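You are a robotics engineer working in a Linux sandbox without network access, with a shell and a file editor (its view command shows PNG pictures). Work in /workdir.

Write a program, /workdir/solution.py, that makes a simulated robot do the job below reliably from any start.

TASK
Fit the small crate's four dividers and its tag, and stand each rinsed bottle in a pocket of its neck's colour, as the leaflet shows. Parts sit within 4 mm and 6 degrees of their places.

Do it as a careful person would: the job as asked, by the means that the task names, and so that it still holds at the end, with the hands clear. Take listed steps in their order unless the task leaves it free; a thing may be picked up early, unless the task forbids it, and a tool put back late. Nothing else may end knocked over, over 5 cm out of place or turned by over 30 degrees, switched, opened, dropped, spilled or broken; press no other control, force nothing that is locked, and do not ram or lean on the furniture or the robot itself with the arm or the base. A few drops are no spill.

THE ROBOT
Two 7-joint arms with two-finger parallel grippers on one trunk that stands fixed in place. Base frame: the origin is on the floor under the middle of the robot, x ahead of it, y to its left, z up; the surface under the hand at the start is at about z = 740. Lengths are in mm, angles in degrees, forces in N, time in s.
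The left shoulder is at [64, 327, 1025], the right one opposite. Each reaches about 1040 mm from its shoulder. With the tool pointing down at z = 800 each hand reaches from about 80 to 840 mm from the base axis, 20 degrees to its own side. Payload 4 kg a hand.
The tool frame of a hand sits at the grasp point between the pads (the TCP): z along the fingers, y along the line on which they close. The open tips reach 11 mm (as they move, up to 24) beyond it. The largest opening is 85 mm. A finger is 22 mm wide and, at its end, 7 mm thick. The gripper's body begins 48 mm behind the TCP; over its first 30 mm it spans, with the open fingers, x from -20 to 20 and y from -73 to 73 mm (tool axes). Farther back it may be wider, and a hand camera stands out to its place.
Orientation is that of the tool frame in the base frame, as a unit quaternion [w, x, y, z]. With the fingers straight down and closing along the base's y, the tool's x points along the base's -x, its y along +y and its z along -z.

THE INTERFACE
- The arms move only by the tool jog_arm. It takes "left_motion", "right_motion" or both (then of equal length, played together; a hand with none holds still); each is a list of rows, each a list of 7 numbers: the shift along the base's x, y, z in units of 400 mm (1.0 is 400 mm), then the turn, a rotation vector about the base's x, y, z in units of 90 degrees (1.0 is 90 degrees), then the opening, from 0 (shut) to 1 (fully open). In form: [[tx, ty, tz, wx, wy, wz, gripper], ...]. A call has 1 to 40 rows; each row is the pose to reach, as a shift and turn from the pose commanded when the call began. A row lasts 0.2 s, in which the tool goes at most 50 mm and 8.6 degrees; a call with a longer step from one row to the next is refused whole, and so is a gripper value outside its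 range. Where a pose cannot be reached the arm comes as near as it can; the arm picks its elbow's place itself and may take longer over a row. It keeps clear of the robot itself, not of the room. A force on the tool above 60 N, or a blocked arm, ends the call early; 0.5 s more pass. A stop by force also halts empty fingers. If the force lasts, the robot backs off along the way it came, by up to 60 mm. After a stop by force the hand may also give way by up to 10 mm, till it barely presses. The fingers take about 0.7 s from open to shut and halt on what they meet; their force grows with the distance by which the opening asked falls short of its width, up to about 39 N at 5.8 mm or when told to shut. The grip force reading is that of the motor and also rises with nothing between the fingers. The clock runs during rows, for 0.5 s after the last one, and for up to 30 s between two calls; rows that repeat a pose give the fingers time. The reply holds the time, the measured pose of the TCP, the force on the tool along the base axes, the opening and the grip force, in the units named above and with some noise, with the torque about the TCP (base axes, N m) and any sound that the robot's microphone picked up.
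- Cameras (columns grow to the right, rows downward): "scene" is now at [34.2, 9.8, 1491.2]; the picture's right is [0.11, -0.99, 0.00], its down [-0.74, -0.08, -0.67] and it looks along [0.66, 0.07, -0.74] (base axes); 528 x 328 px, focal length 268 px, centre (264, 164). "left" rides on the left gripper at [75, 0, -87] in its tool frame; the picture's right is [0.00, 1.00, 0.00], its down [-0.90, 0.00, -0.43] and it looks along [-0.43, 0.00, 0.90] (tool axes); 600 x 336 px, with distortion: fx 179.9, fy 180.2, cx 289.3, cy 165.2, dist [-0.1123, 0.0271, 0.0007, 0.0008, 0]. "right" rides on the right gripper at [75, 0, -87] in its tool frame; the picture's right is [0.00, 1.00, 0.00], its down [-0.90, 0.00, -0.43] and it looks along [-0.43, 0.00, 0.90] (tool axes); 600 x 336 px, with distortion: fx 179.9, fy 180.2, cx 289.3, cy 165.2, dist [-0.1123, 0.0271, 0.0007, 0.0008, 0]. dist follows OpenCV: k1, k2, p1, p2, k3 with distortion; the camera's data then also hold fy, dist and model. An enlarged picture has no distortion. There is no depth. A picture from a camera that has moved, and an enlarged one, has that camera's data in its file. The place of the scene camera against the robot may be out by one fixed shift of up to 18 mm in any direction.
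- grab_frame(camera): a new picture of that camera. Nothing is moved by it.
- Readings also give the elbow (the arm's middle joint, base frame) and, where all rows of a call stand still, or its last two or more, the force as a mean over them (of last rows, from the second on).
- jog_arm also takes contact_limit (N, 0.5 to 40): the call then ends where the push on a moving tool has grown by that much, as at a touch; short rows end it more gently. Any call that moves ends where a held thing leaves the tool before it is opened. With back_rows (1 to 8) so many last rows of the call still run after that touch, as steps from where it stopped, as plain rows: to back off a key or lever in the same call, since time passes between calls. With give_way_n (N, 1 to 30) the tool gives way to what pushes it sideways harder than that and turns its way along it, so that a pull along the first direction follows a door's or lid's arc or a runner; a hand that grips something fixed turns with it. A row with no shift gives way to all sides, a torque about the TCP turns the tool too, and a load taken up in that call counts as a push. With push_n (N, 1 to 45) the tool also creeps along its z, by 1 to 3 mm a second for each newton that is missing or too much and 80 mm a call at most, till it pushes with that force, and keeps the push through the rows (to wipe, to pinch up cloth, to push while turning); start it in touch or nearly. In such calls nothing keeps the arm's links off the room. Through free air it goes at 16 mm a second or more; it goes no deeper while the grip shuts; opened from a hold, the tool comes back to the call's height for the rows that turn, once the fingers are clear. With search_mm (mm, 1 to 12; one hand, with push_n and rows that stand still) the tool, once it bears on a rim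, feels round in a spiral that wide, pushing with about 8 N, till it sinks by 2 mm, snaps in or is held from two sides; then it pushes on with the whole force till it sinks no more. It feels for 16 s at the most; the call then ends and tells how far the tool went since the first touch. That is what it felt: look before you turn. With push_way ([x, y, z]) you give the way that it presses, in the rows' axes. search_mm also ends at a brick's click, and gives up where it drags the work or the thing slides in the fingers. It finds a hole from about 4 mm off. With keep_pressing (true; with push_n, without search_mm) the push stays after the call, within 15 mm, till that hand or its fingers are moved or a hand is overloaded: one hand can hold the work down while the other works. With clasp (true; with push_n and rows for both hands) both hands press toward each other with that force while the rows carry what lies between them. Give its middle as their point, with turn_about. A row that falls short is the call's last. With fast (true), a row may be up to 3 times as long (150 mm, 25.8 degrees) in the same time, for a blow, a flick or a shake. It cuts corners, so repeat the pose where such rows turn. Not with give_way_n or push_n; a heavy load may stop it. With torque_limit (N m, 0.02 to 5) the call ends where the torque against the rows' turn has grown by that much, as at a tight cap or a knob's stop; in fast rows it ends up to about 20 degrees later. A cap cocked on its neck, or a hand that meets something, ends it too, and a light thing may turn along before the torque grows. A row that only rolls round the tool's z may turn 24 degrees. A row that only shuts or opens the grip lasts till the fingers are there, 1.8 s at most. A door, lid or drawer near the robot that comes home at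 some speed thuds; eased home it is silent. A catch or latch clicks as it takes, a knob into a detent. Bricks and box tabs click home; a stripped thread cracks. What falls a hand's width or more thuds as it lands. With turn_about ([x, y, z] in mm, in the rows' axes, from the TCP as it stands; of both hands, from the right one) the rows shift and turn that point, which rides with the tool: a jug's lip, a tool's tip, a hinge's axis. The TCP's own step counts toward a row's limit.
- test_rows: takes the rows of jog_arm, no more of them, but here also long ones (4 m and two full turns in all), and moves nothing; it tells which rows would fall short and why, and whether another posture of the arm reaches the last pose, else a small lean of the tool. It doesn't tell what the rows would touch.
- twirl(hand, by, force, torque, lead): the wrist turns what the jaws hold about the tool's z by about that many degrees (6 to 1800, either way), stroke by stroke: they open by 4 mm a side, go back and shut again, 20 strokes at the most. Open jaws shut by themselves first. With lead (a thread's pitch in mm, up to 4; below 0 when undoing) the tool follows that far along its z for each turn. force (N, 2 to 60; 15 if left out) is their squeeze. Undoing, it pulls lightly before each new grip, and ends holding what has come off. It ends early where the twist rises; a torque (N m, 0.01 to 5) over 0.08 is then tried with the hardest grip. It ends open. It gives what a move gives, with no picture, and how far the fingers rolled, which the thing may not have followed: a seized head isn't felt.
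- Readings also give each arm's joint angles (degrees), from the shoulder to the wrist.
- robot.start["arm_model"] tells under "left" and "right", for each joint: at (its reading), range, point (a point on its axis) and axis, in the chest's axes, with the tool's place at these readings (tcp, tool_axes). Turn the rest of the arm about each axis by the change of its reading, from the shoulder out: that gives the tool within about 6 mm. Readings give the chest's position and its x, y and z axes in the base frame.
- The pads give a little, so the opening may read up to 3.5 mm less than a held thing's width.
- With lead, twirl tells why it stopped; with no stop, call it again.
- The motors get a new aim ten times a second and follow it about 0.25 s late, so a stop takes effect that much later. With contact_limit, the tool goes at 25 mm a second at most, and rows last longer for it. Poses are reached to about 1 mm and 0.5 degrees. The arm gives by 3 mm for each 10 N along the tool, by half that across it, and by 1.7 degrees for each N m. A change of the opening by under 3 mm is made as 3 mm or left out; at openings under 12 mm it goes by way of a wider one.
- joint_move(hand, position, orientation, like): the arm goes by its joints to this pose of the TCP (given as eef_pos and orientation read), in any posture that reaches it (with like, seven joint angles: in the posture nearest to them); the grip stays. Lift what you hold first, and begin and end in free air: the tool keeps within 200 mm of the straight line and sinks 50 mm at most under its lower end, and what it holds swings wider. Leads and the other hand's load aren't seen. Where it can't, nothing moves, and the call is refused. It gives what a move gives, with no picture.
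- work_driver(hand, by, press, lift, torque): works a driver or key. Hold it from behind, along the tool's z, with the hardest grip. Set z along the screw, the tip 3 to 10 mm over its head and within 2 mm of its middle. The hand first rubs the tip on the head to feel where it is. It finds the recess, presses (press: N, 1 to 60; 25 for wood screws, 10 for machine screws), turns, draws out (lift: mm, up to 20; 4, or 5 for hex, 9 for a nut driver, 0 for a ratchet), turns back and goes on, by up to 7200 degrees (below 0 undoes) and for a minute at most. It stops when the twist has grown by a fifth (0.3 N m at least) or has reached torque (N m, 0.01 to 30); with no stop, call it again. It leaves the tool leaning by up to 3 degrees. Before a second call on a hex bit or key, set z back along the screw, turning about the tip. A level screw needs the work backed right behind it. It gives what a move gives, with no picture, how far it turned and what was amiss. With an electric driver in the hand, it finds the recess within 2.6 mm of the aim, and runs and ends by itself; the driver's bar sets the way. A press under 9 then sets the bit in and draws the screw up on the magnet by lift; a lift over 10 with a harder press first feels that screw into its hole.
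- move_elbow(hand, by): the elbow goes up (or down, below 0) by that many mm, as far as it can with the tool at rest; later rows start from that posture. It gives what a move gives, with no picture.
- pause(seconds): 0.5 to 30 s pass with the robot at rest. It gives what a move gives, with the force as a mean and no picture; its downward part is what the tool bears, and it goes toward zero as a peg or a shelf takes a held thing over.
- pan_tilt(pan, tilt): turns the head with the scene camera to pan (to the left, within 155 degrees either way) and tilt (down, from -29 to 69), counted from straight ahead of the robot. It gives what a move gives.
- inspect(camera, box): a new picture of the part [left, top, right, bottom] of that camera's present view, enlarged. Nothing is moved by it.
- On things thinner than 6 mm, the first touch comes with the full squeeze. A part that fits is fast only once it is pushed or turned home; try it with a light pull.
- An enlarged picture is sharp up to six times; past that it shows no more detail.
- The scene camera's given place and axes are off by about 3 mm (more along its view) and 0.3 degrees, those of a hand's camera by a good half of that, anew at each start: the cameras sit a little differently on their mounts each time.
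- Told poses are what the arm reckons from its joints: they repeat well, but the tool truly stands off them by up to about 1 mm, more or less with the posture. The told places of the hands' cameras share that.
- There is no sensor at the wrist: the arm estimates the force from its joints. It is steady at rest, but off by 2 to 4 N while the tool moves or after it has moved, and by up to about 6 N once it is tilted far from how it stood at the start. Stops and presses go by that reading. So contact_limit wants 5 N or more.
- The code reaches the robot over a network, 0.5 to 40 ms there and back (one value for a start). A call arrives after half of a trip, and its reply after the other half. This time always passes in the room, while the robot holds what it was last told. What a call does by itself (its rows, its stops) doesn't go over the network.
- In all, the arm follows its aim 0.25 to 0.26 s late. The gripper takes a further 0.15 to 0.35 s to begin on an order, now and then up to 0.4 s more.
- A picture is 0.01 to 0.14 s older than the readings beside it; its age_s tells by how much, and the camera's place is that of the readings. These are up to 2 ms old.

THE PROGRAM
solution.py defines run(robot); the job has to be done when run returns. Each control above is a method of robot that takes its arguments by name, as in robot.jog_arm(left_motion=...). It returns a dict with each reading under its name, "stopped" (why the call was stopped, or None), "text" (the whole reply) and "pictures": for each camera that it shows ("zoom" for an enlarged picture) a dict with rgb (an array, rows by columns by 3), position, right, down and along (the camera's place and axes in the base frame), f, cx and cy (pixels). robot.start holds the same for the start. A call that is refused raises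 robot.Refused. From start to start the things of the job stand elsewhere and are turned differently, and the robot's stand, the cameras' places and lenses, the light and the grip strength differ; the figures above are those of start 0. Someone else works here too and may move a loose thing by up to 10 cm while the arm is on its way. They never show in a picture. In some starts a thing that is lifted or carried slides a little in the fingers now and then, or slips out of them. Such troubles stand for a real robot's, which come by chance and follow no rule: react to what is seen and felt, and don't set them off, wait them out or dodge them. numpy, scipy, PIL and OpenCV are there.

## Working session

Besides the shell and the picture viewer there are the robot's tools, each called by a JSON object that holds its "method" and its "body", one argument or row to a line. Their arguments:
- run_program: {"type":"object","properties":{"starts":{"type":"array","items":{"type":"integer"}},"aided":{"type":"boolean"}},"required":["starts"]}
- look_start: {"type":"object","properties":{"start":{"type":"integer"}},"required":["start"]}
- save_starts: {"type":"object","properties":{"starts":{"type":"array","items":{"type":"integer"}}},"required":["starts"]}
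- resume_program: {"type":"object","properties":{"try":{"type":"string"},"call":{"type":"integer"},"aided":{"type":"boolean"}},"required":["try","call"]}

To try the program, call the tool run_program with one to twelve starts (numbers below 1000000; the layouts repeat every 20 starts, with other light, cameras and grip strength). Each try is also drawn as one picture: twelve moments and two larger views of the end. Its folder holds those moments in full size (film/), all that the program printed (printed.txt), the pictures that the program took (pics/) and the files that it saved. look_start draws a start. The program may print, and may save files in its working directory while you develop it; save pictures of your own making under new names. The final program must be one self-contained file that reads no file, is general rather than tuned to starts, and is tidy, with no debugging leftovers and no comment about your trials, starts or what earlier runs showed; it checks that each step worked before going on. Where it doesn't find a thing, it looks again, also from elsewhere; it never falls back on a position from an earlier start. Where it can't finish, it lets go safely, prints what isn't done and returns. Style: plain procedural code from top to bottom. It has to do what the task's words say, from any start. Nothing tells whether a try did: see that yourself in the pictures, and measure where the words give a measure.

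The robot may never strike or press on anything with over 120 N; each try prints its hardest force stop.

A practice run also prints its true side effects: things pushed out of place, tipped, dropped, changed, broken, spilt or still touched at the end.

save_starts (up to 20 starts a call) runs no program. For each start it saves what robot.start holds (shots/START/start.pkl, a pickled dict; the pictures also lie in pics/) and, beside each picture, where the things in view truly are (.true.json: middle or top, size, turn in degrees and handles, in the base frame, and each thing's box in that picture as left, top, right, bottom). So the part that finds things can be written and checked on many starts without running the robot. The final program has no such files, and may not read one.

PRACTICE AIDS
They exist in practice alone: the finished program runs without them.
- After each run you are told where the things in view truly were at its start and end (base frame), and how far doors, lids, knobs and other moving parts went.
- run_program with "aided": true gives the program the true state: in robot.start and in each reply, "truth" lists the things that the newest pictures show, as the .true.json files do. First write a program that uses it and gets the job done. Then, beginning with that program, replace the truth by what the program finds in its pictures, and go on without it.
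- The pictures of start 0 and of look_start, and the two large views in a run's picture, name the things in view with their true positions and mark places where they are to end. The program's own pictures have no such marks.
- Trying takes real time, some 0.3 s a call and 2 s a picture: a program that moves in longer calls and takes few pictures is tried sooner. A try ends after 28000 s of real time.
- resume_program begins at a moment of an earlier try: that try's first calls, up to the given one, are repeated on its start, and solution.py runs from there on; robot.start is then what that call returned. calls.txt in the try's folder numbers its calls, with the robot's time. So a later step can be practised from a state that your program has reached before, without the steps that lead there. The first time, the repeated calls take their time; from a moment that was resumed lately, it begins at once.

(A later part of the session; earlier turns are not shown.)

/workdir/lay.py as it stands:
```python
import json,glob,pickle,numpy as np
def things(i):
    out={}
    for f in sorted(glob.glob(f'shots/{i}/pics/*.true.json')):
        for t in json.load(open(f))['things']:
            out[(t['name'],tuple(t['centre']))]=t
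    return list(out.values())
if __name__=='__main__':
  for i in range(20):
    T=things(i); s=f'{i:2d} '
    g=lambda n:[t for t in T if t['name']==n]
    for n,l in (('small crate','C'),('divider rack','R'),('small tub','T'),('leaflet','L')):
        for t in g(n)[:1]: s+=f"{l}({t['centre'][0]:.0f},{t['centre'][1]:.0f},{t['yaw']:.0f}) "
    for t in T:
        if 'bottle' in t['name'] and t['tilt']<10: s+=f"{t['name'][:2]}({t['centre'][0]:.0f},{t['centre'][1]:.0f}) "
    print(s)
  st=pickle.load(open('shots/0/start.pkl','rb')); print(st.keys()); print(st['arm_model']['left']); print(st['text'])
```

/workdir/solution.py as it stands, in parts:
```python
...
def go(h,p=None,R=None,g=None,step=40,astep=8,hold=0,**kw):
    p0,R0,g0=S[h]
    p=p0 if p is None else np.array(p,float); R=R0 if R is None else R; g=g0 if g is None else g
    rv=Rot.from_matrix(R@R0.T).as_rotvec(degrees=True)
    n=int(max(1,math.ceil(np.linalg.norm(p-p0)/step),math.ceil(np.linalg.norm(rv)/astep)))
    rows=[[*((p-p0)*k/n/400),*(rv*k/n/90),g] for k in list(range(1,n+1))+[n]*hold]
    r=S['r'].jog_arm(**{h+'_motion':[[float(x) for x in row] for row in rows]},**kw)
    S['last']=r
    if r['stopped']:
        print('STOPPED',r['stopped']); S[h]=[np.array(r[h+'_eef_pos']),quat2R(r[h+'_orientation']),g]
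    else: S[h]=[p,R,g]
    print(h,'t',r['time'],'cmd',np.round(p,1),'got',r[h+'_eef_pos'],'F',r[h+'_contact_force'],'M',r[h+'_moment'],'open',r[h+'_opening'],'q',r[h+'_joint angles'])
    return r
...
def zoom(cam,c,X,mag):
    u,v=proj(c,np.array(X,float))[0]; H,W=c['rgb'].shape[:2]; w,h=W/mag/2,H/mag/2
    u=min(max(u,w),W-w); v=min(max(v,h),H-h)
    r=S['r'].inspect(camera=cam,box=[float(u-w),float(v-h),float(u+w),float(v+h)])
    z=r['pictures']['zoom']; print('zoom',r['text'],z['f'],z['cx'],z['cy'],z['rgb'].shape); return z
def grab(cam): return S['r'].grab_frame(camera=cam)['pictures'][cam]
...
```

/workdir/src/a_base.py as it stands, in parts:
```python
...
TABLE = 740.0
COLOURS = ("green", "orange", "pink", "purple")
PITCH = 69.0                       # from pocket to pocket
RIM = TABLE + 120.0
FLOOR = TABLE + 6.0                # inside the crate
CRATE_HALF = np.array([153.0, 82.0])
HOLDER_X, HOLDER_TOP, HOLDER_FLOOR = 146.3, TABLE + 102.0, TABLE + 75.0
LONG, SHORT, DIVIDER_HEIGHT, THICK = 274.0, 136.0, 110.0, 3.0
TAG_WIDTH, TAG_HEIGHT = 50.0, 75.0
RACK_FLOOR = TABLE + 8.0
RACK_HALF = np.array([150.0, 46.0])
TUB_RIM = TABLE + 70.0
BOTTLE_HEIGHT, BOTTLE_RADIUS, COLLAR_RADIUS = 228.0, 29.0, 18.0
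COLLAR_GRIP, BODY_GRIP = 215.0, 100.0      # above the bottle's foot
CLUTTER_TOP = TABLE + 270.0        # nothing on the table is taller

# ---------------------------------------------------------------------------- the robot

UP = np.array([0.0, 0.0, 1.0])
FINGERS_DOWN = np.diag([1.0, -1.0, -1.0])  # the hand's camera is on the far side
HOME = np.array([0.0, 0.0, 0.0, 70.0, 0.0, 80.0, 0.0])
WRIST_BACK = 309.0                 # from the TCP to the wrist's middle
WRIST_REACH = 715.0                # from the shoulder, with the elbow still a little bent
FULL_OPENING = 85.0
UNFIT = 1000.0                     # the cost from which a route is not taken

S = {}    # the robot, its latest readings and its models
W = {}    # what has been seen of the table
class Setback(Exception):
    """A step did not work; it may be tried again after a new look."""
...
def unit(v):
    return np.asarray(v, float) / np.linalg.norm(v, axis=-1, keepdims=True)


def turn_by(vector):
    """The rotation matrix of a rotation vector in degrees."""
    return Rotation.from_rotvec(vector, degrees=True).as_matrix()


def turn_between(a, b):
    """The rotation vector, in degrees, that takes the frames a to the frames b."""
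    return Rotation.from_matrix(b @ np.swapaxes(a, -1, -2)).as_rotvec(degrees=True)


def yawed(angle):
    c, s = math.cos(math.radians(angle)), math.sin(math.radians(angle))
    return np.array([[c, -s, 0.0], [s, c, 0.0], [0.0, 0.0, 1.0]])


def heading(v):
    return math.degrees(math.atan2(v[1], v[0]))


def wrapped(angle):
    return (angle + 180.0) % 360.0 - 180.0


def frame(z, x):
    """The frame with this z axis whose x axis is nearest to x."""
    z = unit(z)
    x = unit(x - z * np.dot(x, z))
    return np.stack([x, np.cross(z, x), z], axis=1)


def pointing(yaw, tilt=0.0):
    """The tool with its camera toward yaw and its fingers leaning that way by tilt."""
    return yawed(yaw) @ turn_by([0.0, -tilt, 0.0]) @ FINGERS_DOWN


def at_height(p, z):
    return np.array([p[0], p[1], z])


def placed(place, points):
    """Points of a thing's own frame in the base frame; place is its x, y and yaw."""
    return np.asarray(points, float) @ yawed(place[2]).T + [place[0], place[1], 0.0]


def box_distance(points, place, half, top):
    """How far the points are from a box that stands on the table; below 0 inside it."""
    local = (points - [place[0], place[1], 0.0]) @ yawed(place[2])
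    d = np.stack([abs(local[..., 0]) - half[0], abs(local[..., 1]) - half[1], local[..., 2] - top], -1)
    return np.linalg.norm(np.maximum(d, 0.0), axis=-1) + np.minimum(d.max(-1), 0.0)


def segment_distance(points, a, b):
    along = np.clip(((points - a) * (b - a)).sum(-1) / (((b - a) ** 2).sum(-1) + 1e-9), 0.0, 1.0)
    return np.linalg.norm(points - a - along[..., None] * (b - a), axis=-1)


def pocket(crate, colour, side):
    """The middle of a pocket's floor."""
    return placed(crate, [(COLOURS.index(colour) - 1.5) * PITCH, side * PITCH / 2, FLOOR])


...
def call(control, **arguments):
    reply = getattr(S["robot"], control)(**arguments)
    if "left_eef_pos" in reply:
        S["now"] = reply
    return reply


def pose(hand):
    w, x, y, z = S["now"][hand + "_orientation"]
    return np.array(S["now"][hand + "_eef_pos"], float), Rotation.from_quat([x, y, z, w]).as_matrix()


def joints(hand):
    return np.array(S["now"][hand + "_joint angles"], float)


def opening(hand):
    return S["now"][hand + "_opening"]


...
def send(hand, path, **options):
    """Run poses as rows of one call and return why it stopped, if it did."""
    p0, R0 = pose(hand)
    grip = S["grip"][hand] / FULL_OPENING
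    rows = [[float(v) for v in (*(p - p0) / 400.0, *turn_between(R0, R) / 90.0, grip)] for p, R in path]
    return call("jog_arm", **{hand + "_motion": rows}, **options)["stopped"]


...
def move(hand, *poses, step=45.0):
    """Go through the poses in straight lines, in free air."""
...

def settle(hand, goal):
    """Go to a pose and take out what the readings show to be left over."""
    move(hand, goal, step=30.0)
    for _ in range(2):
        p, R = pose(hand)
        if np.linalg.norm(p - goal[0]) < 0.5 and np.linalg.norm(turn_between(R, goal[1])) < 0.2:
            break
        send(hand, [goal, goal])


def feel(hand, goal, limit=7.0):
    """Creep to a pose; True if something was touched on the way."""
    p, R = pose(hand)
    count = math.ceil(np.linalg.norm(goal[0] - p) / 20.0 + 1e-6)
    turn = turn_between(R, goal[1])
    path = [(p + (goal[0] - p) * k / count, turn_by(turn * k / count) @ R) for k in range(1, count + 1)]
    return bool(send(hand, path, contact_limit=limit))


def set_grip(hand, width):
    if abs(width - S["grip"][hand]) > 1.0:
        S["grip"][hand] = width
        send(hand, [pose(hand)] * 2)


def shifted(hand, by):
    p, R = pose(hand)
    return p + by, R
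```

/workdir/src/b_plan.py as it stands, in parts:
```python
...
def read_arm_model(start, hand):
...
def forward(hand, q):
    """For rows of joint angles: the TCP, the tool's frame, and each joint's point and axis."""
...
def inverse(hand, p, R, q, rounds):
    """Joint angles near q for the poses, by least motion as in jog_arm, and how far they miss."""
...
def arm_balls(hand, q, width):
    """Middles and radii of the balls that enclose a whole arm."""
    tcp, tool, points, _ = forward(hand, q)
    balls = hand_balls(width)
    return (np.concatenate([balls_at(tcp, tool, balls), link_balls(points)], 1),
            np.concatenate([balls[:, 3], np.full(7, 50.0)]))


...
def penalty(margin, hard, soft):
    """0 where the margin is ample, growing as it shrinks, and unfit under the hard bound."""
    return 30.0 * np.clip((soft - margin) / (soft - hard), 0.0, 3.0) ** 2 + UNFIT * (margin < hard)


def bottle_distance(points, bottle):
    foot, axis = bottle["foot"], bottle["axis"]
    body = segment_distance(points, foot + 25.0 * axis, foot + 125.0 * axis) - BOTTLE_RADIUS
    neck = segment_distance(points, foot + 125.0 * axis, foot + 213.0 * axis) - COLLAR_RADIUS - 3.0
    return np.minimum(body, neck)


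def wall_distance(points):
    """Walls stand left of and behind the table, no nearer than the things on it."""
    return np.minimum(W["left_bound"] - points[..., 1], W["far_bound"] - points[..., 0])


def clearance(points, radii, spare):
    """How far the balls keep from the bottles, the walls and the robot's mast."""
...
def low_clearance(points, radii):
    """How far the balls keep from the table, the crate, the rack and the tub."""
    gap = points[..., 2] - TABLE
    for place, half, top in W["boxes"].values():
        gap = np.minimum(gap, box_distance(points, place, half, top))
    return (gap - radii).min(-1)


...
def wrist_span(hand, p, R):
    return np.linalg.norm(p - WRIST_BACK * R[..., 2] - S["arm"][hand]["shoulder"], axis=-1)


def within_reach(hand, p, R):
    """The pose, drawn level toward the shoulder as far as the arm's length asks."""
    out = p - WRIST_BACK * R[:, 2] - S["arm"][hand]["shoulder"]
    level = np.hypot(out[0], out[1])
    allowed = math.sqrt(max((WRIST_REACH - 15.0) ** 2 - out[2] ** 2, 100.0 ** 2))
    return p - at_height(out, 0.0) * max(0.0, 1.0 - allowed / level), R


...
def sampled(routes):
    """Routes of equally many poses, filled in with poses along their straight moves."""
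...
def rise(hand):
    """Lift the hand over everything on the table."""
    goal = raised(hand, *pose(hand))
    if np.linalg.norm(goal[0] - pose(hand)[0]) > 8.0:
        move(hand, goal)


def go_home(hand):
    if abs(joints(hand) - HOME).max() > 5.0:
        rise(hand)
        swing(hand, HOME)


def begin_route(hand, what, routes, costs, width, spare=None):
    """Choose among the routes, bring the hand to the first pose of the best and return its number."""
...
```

View /workdir/v/m.png

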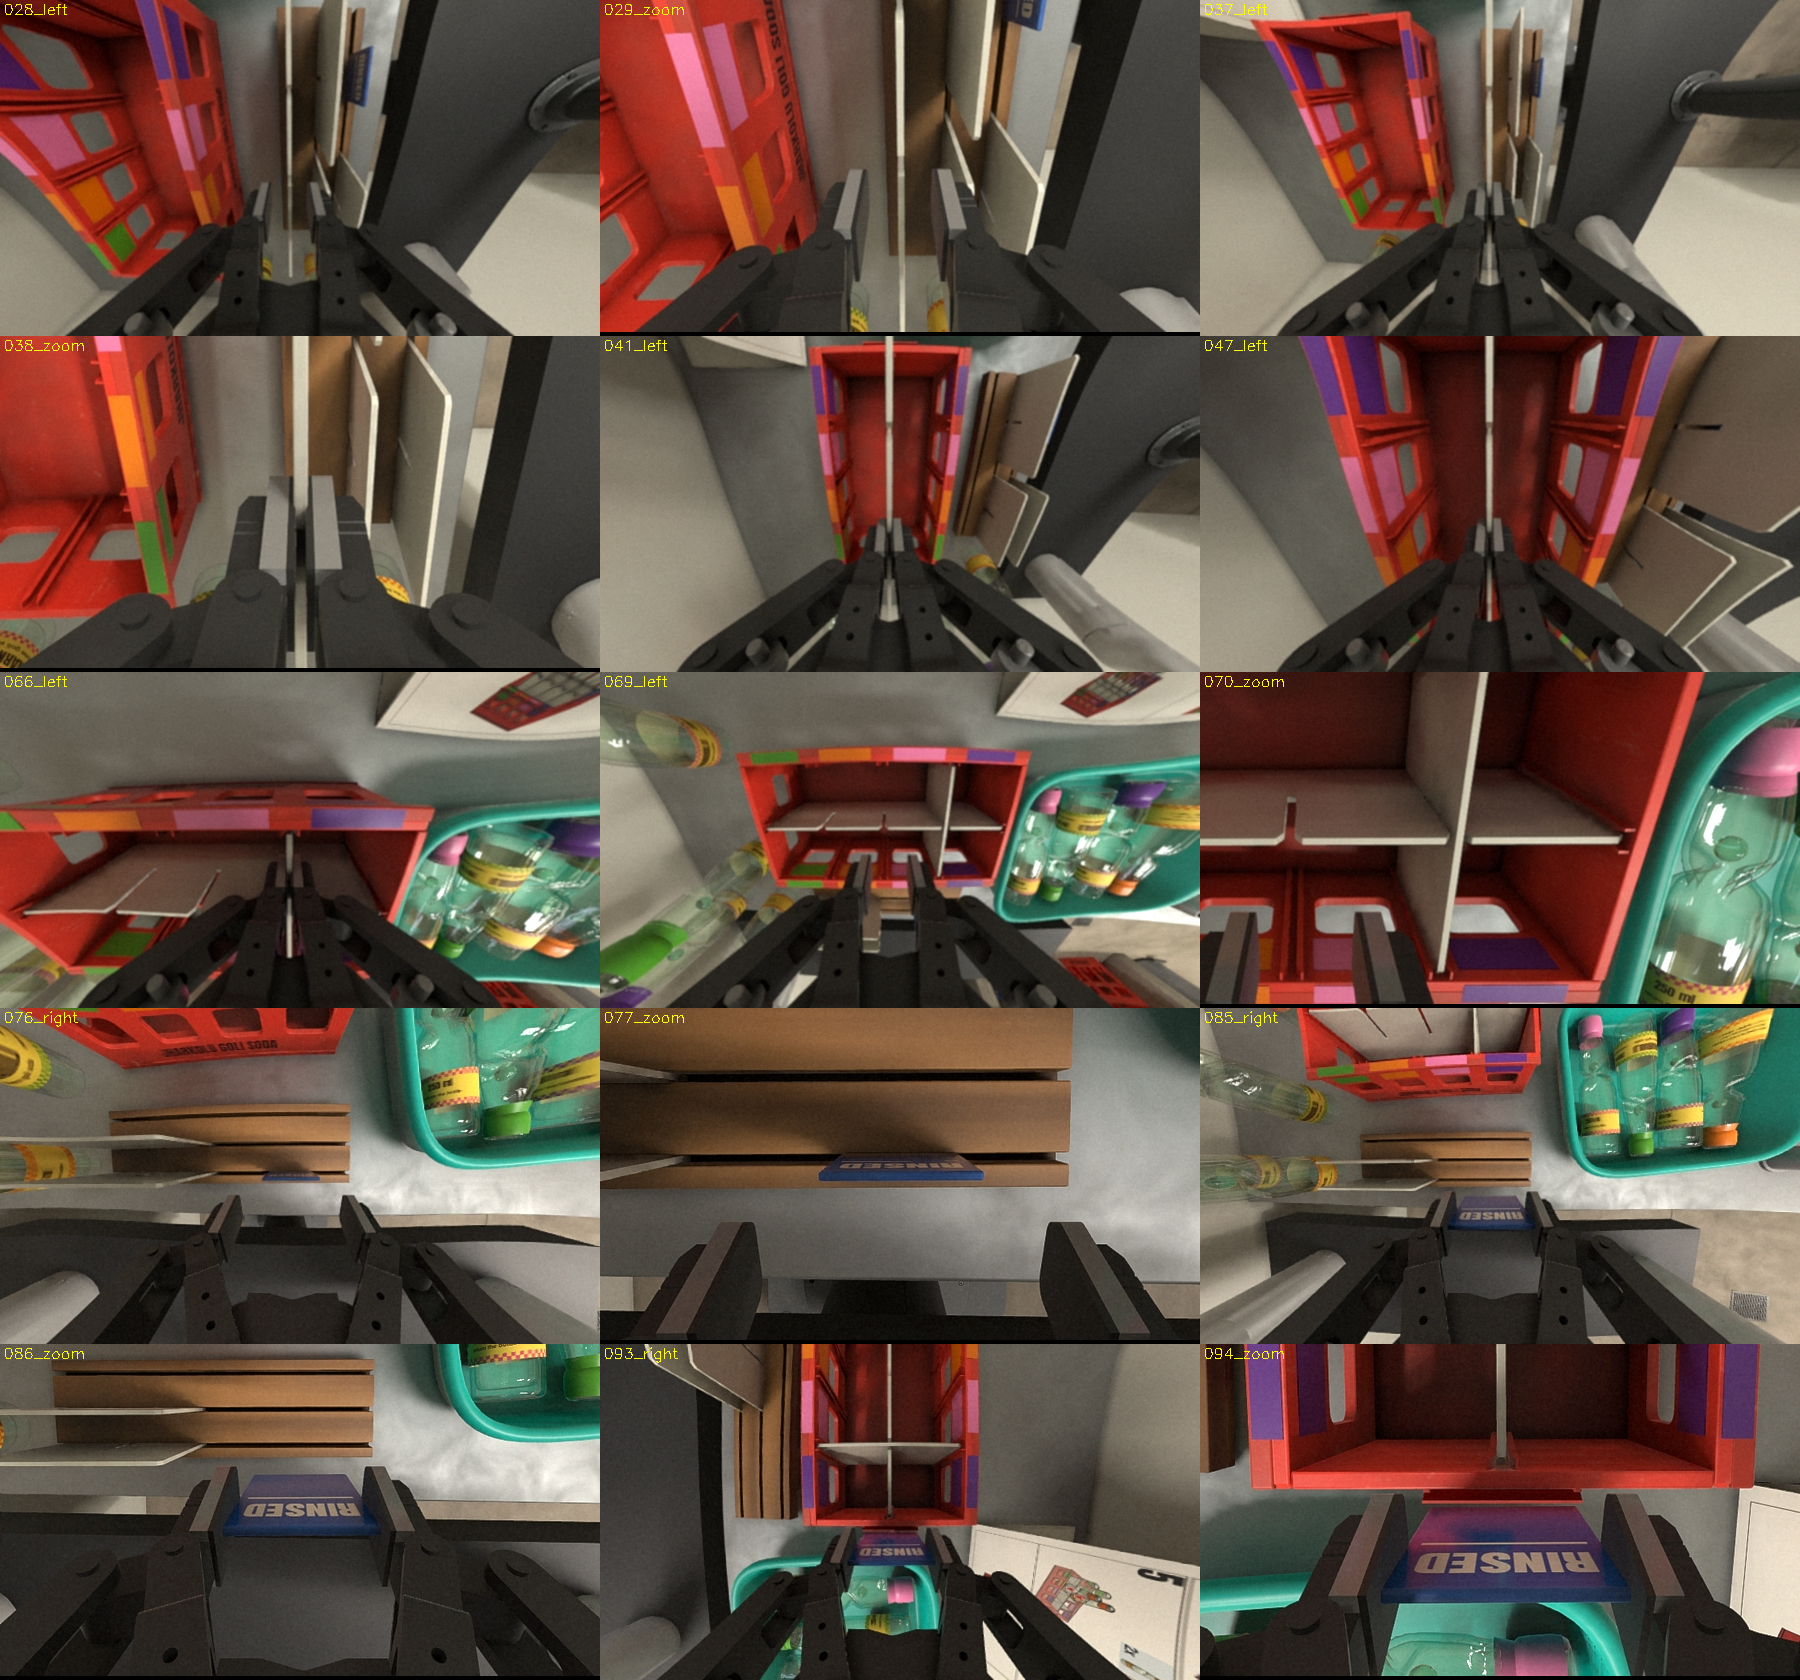

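```bash
cd /workdir && cat > src/e_steps.py <<'E'
# ---------------------------------------------------------------------------- taking and putting

def holding(hand):
    load = S["load"][hand]
    return load is not None and abs(opening(hand) - load["width"]) < max(1.5, 0.12 * load["width"])


def take(hand, what, grip, width):
    """Creep the last bit to a grip pose, shut the fingers and check what is between them."""
    settle(hand, (grip[0] + 30.0 * unit(pose(hand)[0] - grip[0]), grip[1]))
    if feel(hand, grip):
        raise Setback(f"something is in the way of {what}")
    settle(hand, grip, steps=False)
    wide = S["grip"][hand]
    set_grip(hand, 0.0)
    S["load"][hand] = {"what": what, "width": width, "wide": wide, "trail": [pose(hand)]}
    if not holding(hand):
        raise Setback(f"{what} is not between the fingers")


def carry(hand, *poses, step=35.0):
    load = S["load"][hand]
    for goal in poses:
        move(hand, goal, step=step)
        load["trail"].append(goal)
        if not holding(hand):
            raise Setback(f"{load['what']} left the fingers")


def release(hand, away):
    """Open the fingers and draw them straight away."""
    set_grip(hand, S["load"][hand]["wide"])
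    S["load"][hand] = None
    move(hand, shifted(hand, away), step=30.0)


def lower_in(hand, entry, depth, slack, nudges):
    """Lower the load from the entry pose by depth, or to a touch within slack of that.

    Where it lands on a rim instead, it is lifted and tried again a little to the side.
    """
    for nudge in nudges:
        p, R = entry[0] + nudge, entry[1]
        settle(hand, (p, R))
        touched = feel(hand, (p - UP * 14.0, R), step=2.0) or feel(hand, (p - UP * depth, R))
        if not holding(hand):
            raise Setback(f"{S['load'][hand]['what']} left the fingers")
        if not touched or pose(hand)[0][2] < p[2] - depth + slack:
            return
        move(hand, (p + UP * 8.0, R), step=20.0)
    raise Setback(f"{S['load'][hand]['what']} does not go in")


def press_home(hand, what, top, R):
    """Press on a part's top edge with shut fingers and tell by the touch that it is down."""
    tips = np.array([[x, 0.0, TIP] for x in (-11.0, 11.0)]) @ R.T
    goal = top - tips[tips[:, 2].argmin()] * [0.0, 0.0, 1.0] - tips.mean(0) * [1.0, 1.0, 0.0]
    set_grip(hand, 0.0)
    move(hand, (at_height(goal, pose(hand)[0][2]), R))
    touched = feel(hand, (goal - UP * 7.0, R), limit=10.0, step=4.0)
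    proud = pose(hand)[0][2] - goal[2]
    move(hand, shifted(hand, UP * 30.0))
    if not touched or proud > 3.5:
        raise Setback(f"{what} is not seated")


# ---------------------------------------------------------------------------- bringing the crate into reach

def reach_left_over(crates):
    """For rows of crate places: how much of the arms' reach is left at the hardest job."""
    middle, along = crates[:, 0] + 1j * crates[:, 1], np.exp(1j * np.radians(crates[:, 2]))

    def left_over(hand, spot, height, lean, tilts):
        shoulder, tilts = S["arm"][hand]["shoulder"], np.radians(tilts)[:, None]
        wrist = spot + lean * WRIST_BACK * np.sin(tilts)
        rise_of_wrist = height + WRIST_BACK * np.cos(tilts) - shoulder[2]
        span = np.hypot(abs(wrist - complex(*shoulder[:2])), rise_of_wrist)
        return np.minimum(WRIST_REACH - span, W["left_bound"] - 75.0 - wrist.imag).max(0)

    left = [left_over("left", middle + offset * along, PLATE_CARRY, along * lean, PLATE_TILTS)
            for offset, lean in ((0.0, 1.0), (-PITCH, 1j), (PITCH, 1j))]
    for corner in (1.5 + 0.5j, 1.5 - 0.5j, -1.5 + 0.5j, -1.5 - 0.5j):
        spot = middle + corner * PITCH * along
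        inward = complex(*S["arm"]["left"]["shoulder"][:2]) - spot
        left.append(left_over("left", spot, BOTTLE_CARRY, inward / abs(inward), [BOTTLE_TILTS[-1] - 5.0]))
    left.append(np.maximum(*[left_over(hand, middle + HOLDER_X * along, TAG_CARRY, along, TAG_TILTS)
                             for hand in HANDS]))
    return np.min(left, axis=0)


def room_for_crate(crates):
    """For rows of crate places: how far its outline keeps from the other things and the table's ends."""
    edge = np.linspace(-1.0, 1.0, 9)
    outline = np.concatenate([edge * CRATE_HALF[0] + side * 1j * CRATE_HALF[1] for side in (1, -1)]
                             + [side * CRATE_HALF[0] + 1j * edge[1:-1] * CRATE_HALF[1] for side in (1, -1)])
    flat = (crates[:, :1] + 1j * crates[:, 1:2]) + outline * np.exp(1j * np.radians(crates[:, 2:]))
    points = np.stack([flat.real, flat.imag, np.full(flat.shape, TABLE + 20.0)], -1)
    gap = wall_distance(points) - 30.0
    for name, box in W["boxes"].items():
        if name != "crate":
            gap = np.minimum(gap, box_distance(points, *box))
    for bottle in W["bottles"]:
        gap = np.minimum(gap, bottle_distance(points, bottle))
    return gap.min(1)


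def better_crate_places():
    """Places to which the crate can be slid and where the jobs are in reach, with their costs."""
    crate = W["crate"]
    changes = np.array(list(itertools.product(range(-200, 21, 10), range(-160, 161, 20), range(-105, 106, 15))))
    left = reach_left_over(crate + changes)
    useful = left > reach_left_over(crate[None])[0] + 10.0
    changes, left = changes[useful], left[useful]
    way = np.min([room_for_crate(crate + f * changes) for f in np.linspace(0.125, 1.0, 8)], axis=0, initial=99.0)
    costs = (np.hypot(changes[:, 0], changes[:, 1]) / 20.0 + abs(changes[:, 2]) / 10.0
             + 2.0 * np.maximum(0.0, 25.0 - left) + np.maximum(0.0, 30.0 - way))
    fit = np.flatnonzero(way > min(12.0, room_for_crate(crate[None])[0]))
    fit = fit[np.argsort(costs[fit])[:6]]
    return crate + changes[fit], costs[fit]


def wall_grip(crate, spot, yaw, lift=0.0):
    return placed(crate, [*spot, RIM - 4.0 + lift]), pointing(crate[2] + yaw)


def bring_crate_into_reach():
    """Where some job in the crate would be out of reach, take it by a wall and slide it nearer."""
    if any("side" in bottle for bottle in W["bottles"]) or reach_left_over(W["crate"][None])[0] >= 0.0:
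        return
    crate = W["crate"]
    spots = [((x * PITCH, y * WALL_MIDDLE), yaw) for x in (-1.5, -0.5, 0.5, 1.5) for y in (1, -1) for yaw in (0, 180)]
    options, routes, costs = [], [], []
    for (goal, cost), (spot, yaw) in itertools.product(zip(*better_crate_places()), spots):
        options.append((goal, spot, yaw))
        routes.append([wall_grip(crate, spot, yaw, 140.0)]
                      + [wall_grip(crate + f * (goal - crate), spot, yaw) for f in np.linspace(0.0, 1.0, 5)]
                      + [wall_grip(goal, spot, yaw, 60.0)])
        costs.append(cost + abs(spot[0]) / 10.0)
    if not routes:
        return
    goal, spot, yaw = options[begin_route("left", "the crate's wall", routes, costs, 36.0)]
    see_crate("left")
    crate = W["crate"]
    move("left", wall_grip(crate, spot, yaw, 50.0))
    take("left", "the crate's wall", wall_grip(crate, spot, yaw), WALL_THICK)
    S["load"]["left"]["trail"] = []
    move("left", wall_grip(crate, spot, yaw, 6.0))
    goal[2] = crate[2] + wrapped(goal[2] - crate[2])
    count = math.ceil(max(np.hypot(*(goal - crate)[:2]) / 10.0, abs(goal[2] - crate[2]) / 3.5))
    slide = [wall_grip(crate + k / count * (goal - crate), spot, yaw, 6.0) for k in range(1, count + 1)]
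    stopped = send("left", slide + [wall_grip(goal, spot, yaw, lift) for lift in (6.0, 3.0, 0.0)], contact_limit=20.0)
    release("left", UP * 140.0)
    if stopped:
        raise Setback("the crate met something while it was slid")
    set_crate(goal)
    see_crate("left")


# ---------------------------------------------------------------------------- the dividers

def groove(length, offset):
    """Where a divider belongs: x, y and yaw."""
    x, y, _ = placed(W["crate"], [offset, 0.0, 0.0])
    return np.array([x, y, W["crate"][2] + (0.0 if length == LONG else 90.0)])


def along_line(place, z, yaw, tilt):
    """The tool over a plate's middle and in its plane, turned the way that is nearer to yaw."""
    return at_height(place, z), pointing(place[2] + 180.0 * round((yaw - place[2]) / 180.0), tilt)


def plate_route(plate, target, yaws, tilt, height):
    """Look, over the rack, grip, lifted, carried, over the groove, lowered."""
    lowest = FLOOR + PLATE_GRIP if plate["length"] == LONG else FLOOR + DIVIDER_HEIGHT + TIP + 6.0
    return ([along_line(plate["place"], RACK_FLOOR + DIVIDER_HEIGHT + 155.0, yaws[0], 0.0)]
            + [along_line(plate["place"], z, yaws[0], tilt)
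               for z in (RACK_FLOOR + PLATE_GRIP + 50.0, RACK_FLOOR + PLATE_GRIP, height)]
            + [along_line(target, z, yaws[1], tilt) for z in (height, PLATE_CARRY, lowest)])


def plate_cost(routes, length):
    """What speaks against routes for the divider that hangs from the hand."""
    P, R = sampled([route[3:6] for route in routes])
    along = np.cross(R[..., 1], UP)
    points = np.stack([P + t * along - UP * drop for t in np.linspace(-length / 2, length / 2, 11)
                       for drop in (0.0, 50.0, PLATE_GRIP)], -2)
    return penalty(clearance(points, 3.0, None).min(1), 6.0, 30.0)


def fit_divider(length, offset):
    what = "the long divider" if length == LONG else "a short divider"
    bring_crate_into_reach()
    if divider_is_in(length, offset):
        return
    target = groove(length, offset)
    options = [(plate, (plate["place"][2] + first, target[2] + second), tilt, height)
               for plate in W["plates"] if plate["length"] == length
               for first in (0.0, 180.0) for second in (0.0, 180.0)
               for tilt in PLATE_TILTS for height in (PLATE_CARRY, PLATE_CARRY + 112.0)
               if abs(wrapped(plate["place"][2] + first - target[2] - second)) < 150.0]
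    if not options:
        raise Setback(f"{what} is not in the rack")
    routes = [plate_route(option[0], target, *option[1:]) for option in options]
    costs = plate_cost(routes, length) + [abs(tilt) / 2.0 + (height - PLATE_CARRY) / 8.0 for _, _, tilt, height in options]
    plate, yaws, tilt, height = options[begin_route("left", what, routes, costs, PLATE_OPENING)]

    see_plate("left", plate)
    route = plate_route(plate, target, yaws, tilt, height)
    move("left", route[1])
    take("left", what, route[2], THICK - 0.3)
    carry("left", *route[3:6])
    W["plates"] = [one for one in W["plates"] if one is not plate]

    see_crate("left")
    target = groove(length, offset)
    entry = along_line(target, RIM + PLATE_GRIP + 10.0, yaws[1], tilt)
    nudges = np.array(NUDGES) @ yawed(target[2]).T
    lower_in("left", entry, entry[0][2] - route[6][0][2] + (3.0 if length == LONG else 0.0), 22.0, nudges)
    release("left", UP * (FLOOR + DIVIDER_HEIGHT + TIP + 25.0 - pose("left")[0][2]))
    press_home("left", what, at_height(target, FLOOR + DIVIDER_HEIGHT), entry[1])
    move("left", route[5])
    see_crate("left")
    if not see_divider_in("left", length, offset):
        raise Setback(f"{what} is not in its grooves")


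# ---------------------------------------------------------------------------- the bottles

def is_upright(bottle):
    return bottle["axis"][2] > 0.9


def level_path(start, goal, spare):
    """The corners of a level path for a carried bottle, round those that stand."""
    shoulder = S["arm"]["left"]["shoulder"][:2]
    ends = np.array([start[:2], goal[:2]])
    grid = np.mgrid[220:900:40, -300:600:40].reshape(2, -1).T
    out = np.linalg.norm(grid - shoulder, axis=1)
    usable = ((out > 260.0) & (out < np.linalg.norm(ends - shoulder, axis=1).max())
              & (grid[:, 0] < ends[:, 0].max() + 30.0) & (grid[:, 1] < W["left_bound"] - 110.0))
    nodes = np.vstack([ends, grid[usable]])
    gap = np.full((len(nodes), len(nodes)), 999.0)
    for bottle in W["bottles"]:
        if bottle is not spare and is_upright(bottle):
            gap = np.minimum(gap, segment_distance(bottle["foot"][:2], nodes[:, None], nodes[None]))
    cost = (np.linalg.norm(nodes[:, None] - nodes[None], axis=-1) + 60.0
            + 10.0 * penalty(gap, 56.0, 68.0) + 4.0 * np.maximum(0.0, 90.0 - gap))
    total, before = dijkstra(cost, indices=1, return_predecessors=True)
    if total[0] > 10.0 * UNFIT:
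        raise Setback("the bottles leave no way through")
    path = [0]
    while path[-1] != 1:
        path.append(before[path[-1]])
    return nodes[path]


def delivery(corners, target, yaws, tilt):
    """The poses along a level path, turning evenly from one yaw to the other, and down to the target."""
    run = np.cumsum([0.0, *np.linalg.norm(np.diff(corners, axis=0), axis=1)])
    turned = yaws[0] + wrapped(yaws[1] - yaws[0]) * run / max(run[-1], 1.0)
    return ([(at_height(corner, BOTTLE_CARRY), pointing(yaw, tilt)) for corner, yaw in zip(corners, turned)]
            + [(target + UP * COLLAR_GRIP, pointing(turned[-1], tilt))])


def outward(point):
    return heading(point - S["arm"]["left"]["shoulder"])


def take_by_collar(bottle, target, yaws, strictness):
    """Take an upright bottle so that it can go on to the target; return the yaws and tilt for that."""
    what = f"the {bottle['colour']} bottle"
    corners = level_path(bottle["foot"], target, bottle)
    options, routes, costs = [], [], []
    for first, second, tilt in itertools.product(yaws, (0, -25, 25, -50, 50, -80, 80), BOTTLE_TILTS):
        p, R = bottle["foot"] + COLLAR_GRIP * bottle["axis"], pointing(first, tilt)
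        options.append(((first, outward(target) + second), tilt))
        routes.append([(p - 75.0 * R[:, 2], R), (p, R)] + delivery(corners, target, *options[-1]))
        costs.append(tilt / 3.0 + abs(second) / 20.0 + strictness * abs(first - yaws[0]))
    chosen = options[begin_route("left", what, routes, costs, COLLAR_OPENING, bottle)]
    see_bottle("left", bottle)
    take("left", what, (bottle["foot"] + COLLAR_GRIP * bottle["axis"], pose("left")[1]), 2 * COLLAR_RADIUS + 1.6)
    S["load"]["left"].update(bottle=bottle, tilt=chosen[1])
    return chosen


def bottle_cost(routes, bottle):
    """What speaks against routes for the bottle that the hand holds by its body."""
    P, R = sampled([route[2:] for route in routes])
    axes = np.array([route[1][1].T @ bottle["axis"] for route in routes])
    heights = np.array([20.0, 60.0, 100.0, 140.0, 180.0, 215.0]) - BODY_GRIP
    points = P[..., None, :] + heights[:, None] * np.einsum("nkij,nj->nki", R, axes)[..., None, :]
    gap = np.minimum(clearance(points, BOTTLE_RADIUS, bottle), low_clearance(points, BOTTLE_RADIUS))
    return penalty(gap.min(1), 8.0, 25.0)


def upending_route(bottle, side, spot, yaw):
    """Look, grip, lifted and held out upright, for a lying bottle."""
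    p, R = bottle["foot"] + BODY_GRIP * bottle["axis"], frame(-UP, side * bottle["axis"])
    return [(p + UP * 150.0 + 20.0 * side * bottle["axis"], R), (p + UP * 2.0, R), (at_height(p, HAND_OVER), R),
            (at_height(spot, HAND_OVER), frame(yawed(yaw)[:, 0], side * UP))]


def hold_out_upright(bottle):
    """The right hand takes a lying bottle and holds it out upright; return the yaw of its fingers."""
    what = f"the lying {bottle['colour']} bottle"
    options = list(itertools.product((1, -1), itertools.product((380, 450, 520), (-40, -110, -180, -250)), (70, 90, 110)))
    routes = [upending_route(bottle, *option) for option in options]
    spans = [wrist_span("left", at_height(spot, BOTTLE_CARRY), pointing(yaw - 90.0, 12.0)) for _, spot, yaw in options]
    costs = (bottle_cost(routes, bottle) + penalty(WRIST_REACH + 20.0 - np.array(spans), 0.0, 70.0)
             + [8.0 * (side < 0) for side, _, _ in options])
    routes = [route + [(route[-1][0] - 100.0 * route[-1][1][:, 2], route[-1][1])] for route in routes]
    side, spot, yaw = options[begin_route("right", what, routes, costs, BODY_OPENING, bottle)]

    see_bottle("right", bottle)
    route = upending_route(bottle, side, spot, yaw)
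    move("right", (route[1][0] + UP * 70.0, route[1][1]))
    take("right", what, route[1], 2 * BOTTLE_RADIUS)
    carry("right", *route[2:])
    p, R = pose("right")
    bottle["axis"] = side * R[:, 0]
    bottle["foot"] = p + 2.0 * R[:, 2] - BODY_GRIP * bottle["axis"]
    return yaw


def set_bottle_down(target, R, nudges):
    """Lower the bottle that the left hand holds over the target until it stands, and let go."""
    entry = at_height(target, RIM + COLLAR_GRIP + 6.0), R
    lower_in("left", entry, entry[0][2] - target[2] - COLLAR_GRIP + 8.0, 34.0, nudges)
    release("left", UP * 70.0)


def crate_bottle(colour, rank):
    """Stand a bottle in the far (rank 0) or the near (rank 1) pocket of its colour."""
    bring_crate_into_reach()
    sides = sorted((1, -1), key=lambda side: -np.linalg.norm(pocket(W["crate"], colour, side) - S["arm"]["left"]["shoulder"]))
    mine = [bottle for bottle in W["bottles"] if bottle["colour"] == colour]
    free = [side for side in sides if all(bottle.get("side") != side for bottle in mine)]
    if len(free) < 2 - rank:
        return
    waiting = sorted((bottle for bottle in mine if "side" not in bottle), key=is_upright)
    if not waiting:
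        raise Setback(f"no {colour} bottle is to be seen")
    bottle, side = waiting[-1], free[0]
    target = pocket(W["crate"], colour, side)

    if is_upright(bottle):
        yaws = outward(bottle["foot"]) + np.array([0, -25, 25, -50, 50, -80, 80])
        yaws, tilt = take_by_collar(bottle, target, yaws, 0.05)
        W["vacant"].append(bottle["foot"])
    else:
        rise("left")
        if np.linalg.norm(pose("left")[0][:2] - S["arm"]["right"]["shoulder"][:2]) < 650.0:
            go_home("left")
        yaws = hold_out_upright(bottle) - 90.0 + np.array([0, -12, 12])
        yaws, tilt = take_by_collar(bottle, target, yaws, 1.5)
        S["load"]["right"]["wide"] = FULL_OPENING
        release("right", -100.0 * pose("right")[1][:, 2])
    carry("left", *delivery(level_path(pose("left")[0], target, bottle), target, yaws, tilt)[:-1])

    see_crate("left")
    target = pocket(W["crate"], colour, side)
    set_bottle_down(target, pointing(yaws[1], tilt), 2.5 * np.array(NUDGES) @ yawed(W["crate"][2]).T)
    bottle.update(foot=target, axis=UP)
    see_bottle("left", bottle)
    if np.linalg.norm(bottle["foot"] - target) > 16.0:
        raise Setback(f"the {colour} bottle does not stand in its pocket")
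    bottle["side"] = side
    go_home("right")


# ---------------------------------------------------------------------------- the tag

def edge_grip(place, z, toward, tilt):
    """The tool at the tag's edges, its fingers leaning toward that heading; under 0 the camera is behind."""
    yaw = place[2] + 90.0 + 180.0 * round((toward - place[2] - 90.0) / 180.0)
    return at_height(place, z) - 3.0 * yawed(yaw)[:, 0], pointing(yaw + 180.0 * (tilt < 0), tilt)


def holder():
    x, y, _ = placed(W["crate"], [HOLDER_X, 0.0, 0.0])
    return np.array([x, y, W["crate"][2] + 90.0])


def tag_route(toward, tilt):
    """Look, grip, lifted, beside the crate, over the holder, lowered."""
    p, R = edge_grip(W["tag"], RACK_FLOOR + TAG_GRIP, toward, tilt)
    over = edge_grip(holder(), TAG_CARRY, W["crate"][2] + 180.0, tilt)
    return [(p - 90.0 * R[:, 2], R), (p, R), (at_height(p, CLUTTER_TOP + 50.0), R),
            (at_height(over[0], CLUTTER_TOP + 50.0) + 30.0 * yawed(W["crate"][2])[:, 0], over[1]),
            over, (at_height(over[0], HOLDER_FLOOR + TAG_GRIP + 5.0), over[1])]


def fit_tag():
    what = "the tag"
    if W["tag"] is None:
        raise Setback("the tag is not to be seen")
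    if np.linalg.norm(W["tag"][:2] - holder()[:2]) < 15.0:
        return
    for hand in HANDS:
        go_home(hand)
    options = [(W["tag"][2] + turn, sign * tilt) for turn in (90.0, -90.0) for sign in (-1, 1) for tilt in TAG_TILTS
               if abs(wrapped(W["tag"][2] + turn - W["crate"][2] - 180.0)) < 150.0]
    routes = [tag_route(*option) for option in options]
    routes = [route[:2] + [within_reach_of_either(goal) for goal in route[2:4]] + route[4:] for route in routes]
    costs = [abs(tilt) / 4.0 for _, tilt in options]
    hand = min(HANDS, key=lambda hand: choose(hand, routes, costs, TAG_OPENING)[2])
    toward, tilt = options[begin_route(hand, what, routes, costs, TAG_OPENING)]

    see_tag(hand)
    route = tag_route(toward, tilt)
    take(hand, what, route[1], TAG_WIDTH)
    carry(hand, *[within_reach(hand, *goal) for goal in route[2:4]], route[4])

    see_crate(hand)
    entry = edge_grip(holder(), HOLDER_TOP + TAG_GRIP + 6.0, W["crate"][2] + 180.0, tilt)
    nudges = np.array(NUDGES) @ yawed(holder()[2]).T
    lower_in(hand, entry, entry[0][2] - route[5][0][2], 10.0, 0.7 * nudges)
    release(hand, UP * 40.0)
    press_home(hand, what, at_height(holder(), HOLDER_FLOOR + TAG_HEIGHT), entry[1])
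    W["tag"] = holder()


def within_reach_of_either(goal):
    return min((within_reach(hand, *goal) for hand in HANDS), key=lambda near: np.linalg.norm(near[0] - goal[0]))


# ---------------------------------------------------------------------------- the job

def put_back(hand):
    """Return what the hand holds to where it came from, or stand a bottle on the table."""
    load = S["load"][hand]
    if "bottle" in load and W["vacant"]:
        target = W["vacant"][-1]
        yaws = heading(np.cross(pose(hand)[1][:, 1], -UP)), outward(target)
        move(hand, (at_height(pose(hand)[0], BOTTLE_CARRY), pose(hand)[1]))
        route = delivery(level_path(pose(hand)[0], target, load["bottle"]), target, yaws, load["tilt"])
        carry(hand, *route[1:-1])
        feel(hand, (route[-1][0] - UP * 8.0, route[-1][1]))
    elif load["trail"]:
        move(hand, *load["trail"][:0:-1], step=30.0)
        feel(hand, load["trail"][0])


def clear_hands():
    """Leave both hands empty and out of the way, whatever went before."""
    for hand in HANDS:
        steps = [put_back] if holding(hand) and not (hand == "left" and holding("right")) else []
        if S["load"][hand] is not None:
            steps.append(lambda hand: release(hand, UP * 60.0))
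        for step in steps + [go_home]:
            try:
                step(hand)
            except (Setback, S["robot"].Refused) as trouble:
                print(f"While clearing the {hand} hand: {trouble}")


def attempt(what, step, *arguments):
    """Do a step; after a setback, clear the hands, look at everything anew and try again."""
    for _ in range(4):
        try:
            if W["stale"]:
                survey()
            step(*arguments)
            return True
        except (Setback, S["robot"].Refused) as trouble:
            print(f"Setback with {what}: {trouble}")
            clear_hands()
            W["stale"] = True
    return False


def run(robot):
    S.update(robot=robot, now=robot.start, load=dict.fromkeys(HANDS), grip=dict.fromkeys(HANDS, FULL_OPENING),
             arm={hand: read_arm_model(robot.start, hand) for hand in HANDS})
    begin_seeing()
    clear_hands()
    steps = [("the long divider", fit_divider, LONG, 0.0)]
    steps += [(f"short divider {k + 1}", fit_divider, SHORT, (k - 1) * PITCH) for k in range(3)]
    steps += [(f"{colour} bottle {rank + 1}", crate_bottle, colour, rank) for colour in COLOURS for rank in (0, 1)]
    steps += [("the tag", fit_tag)]
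    undone = [step[0] for step in steps if not attempt(*step)]
    clear_hands()
    print("Not done: " + ", ".join(undone) if undone else "The dividers, the bottles and the tag are in the crate.")
E
python3 - <<'E'
import re
p='/workdir/src/a_base.py'; s=open(p).read()
s=s.replace('''CLUTTER_TOP = TABLE + 270.0        # nothing on the table is taller
''','''WALL_MIDDLE, WALL_THICK = 75.5, 13.0       # of the crate's long walls, at the rim
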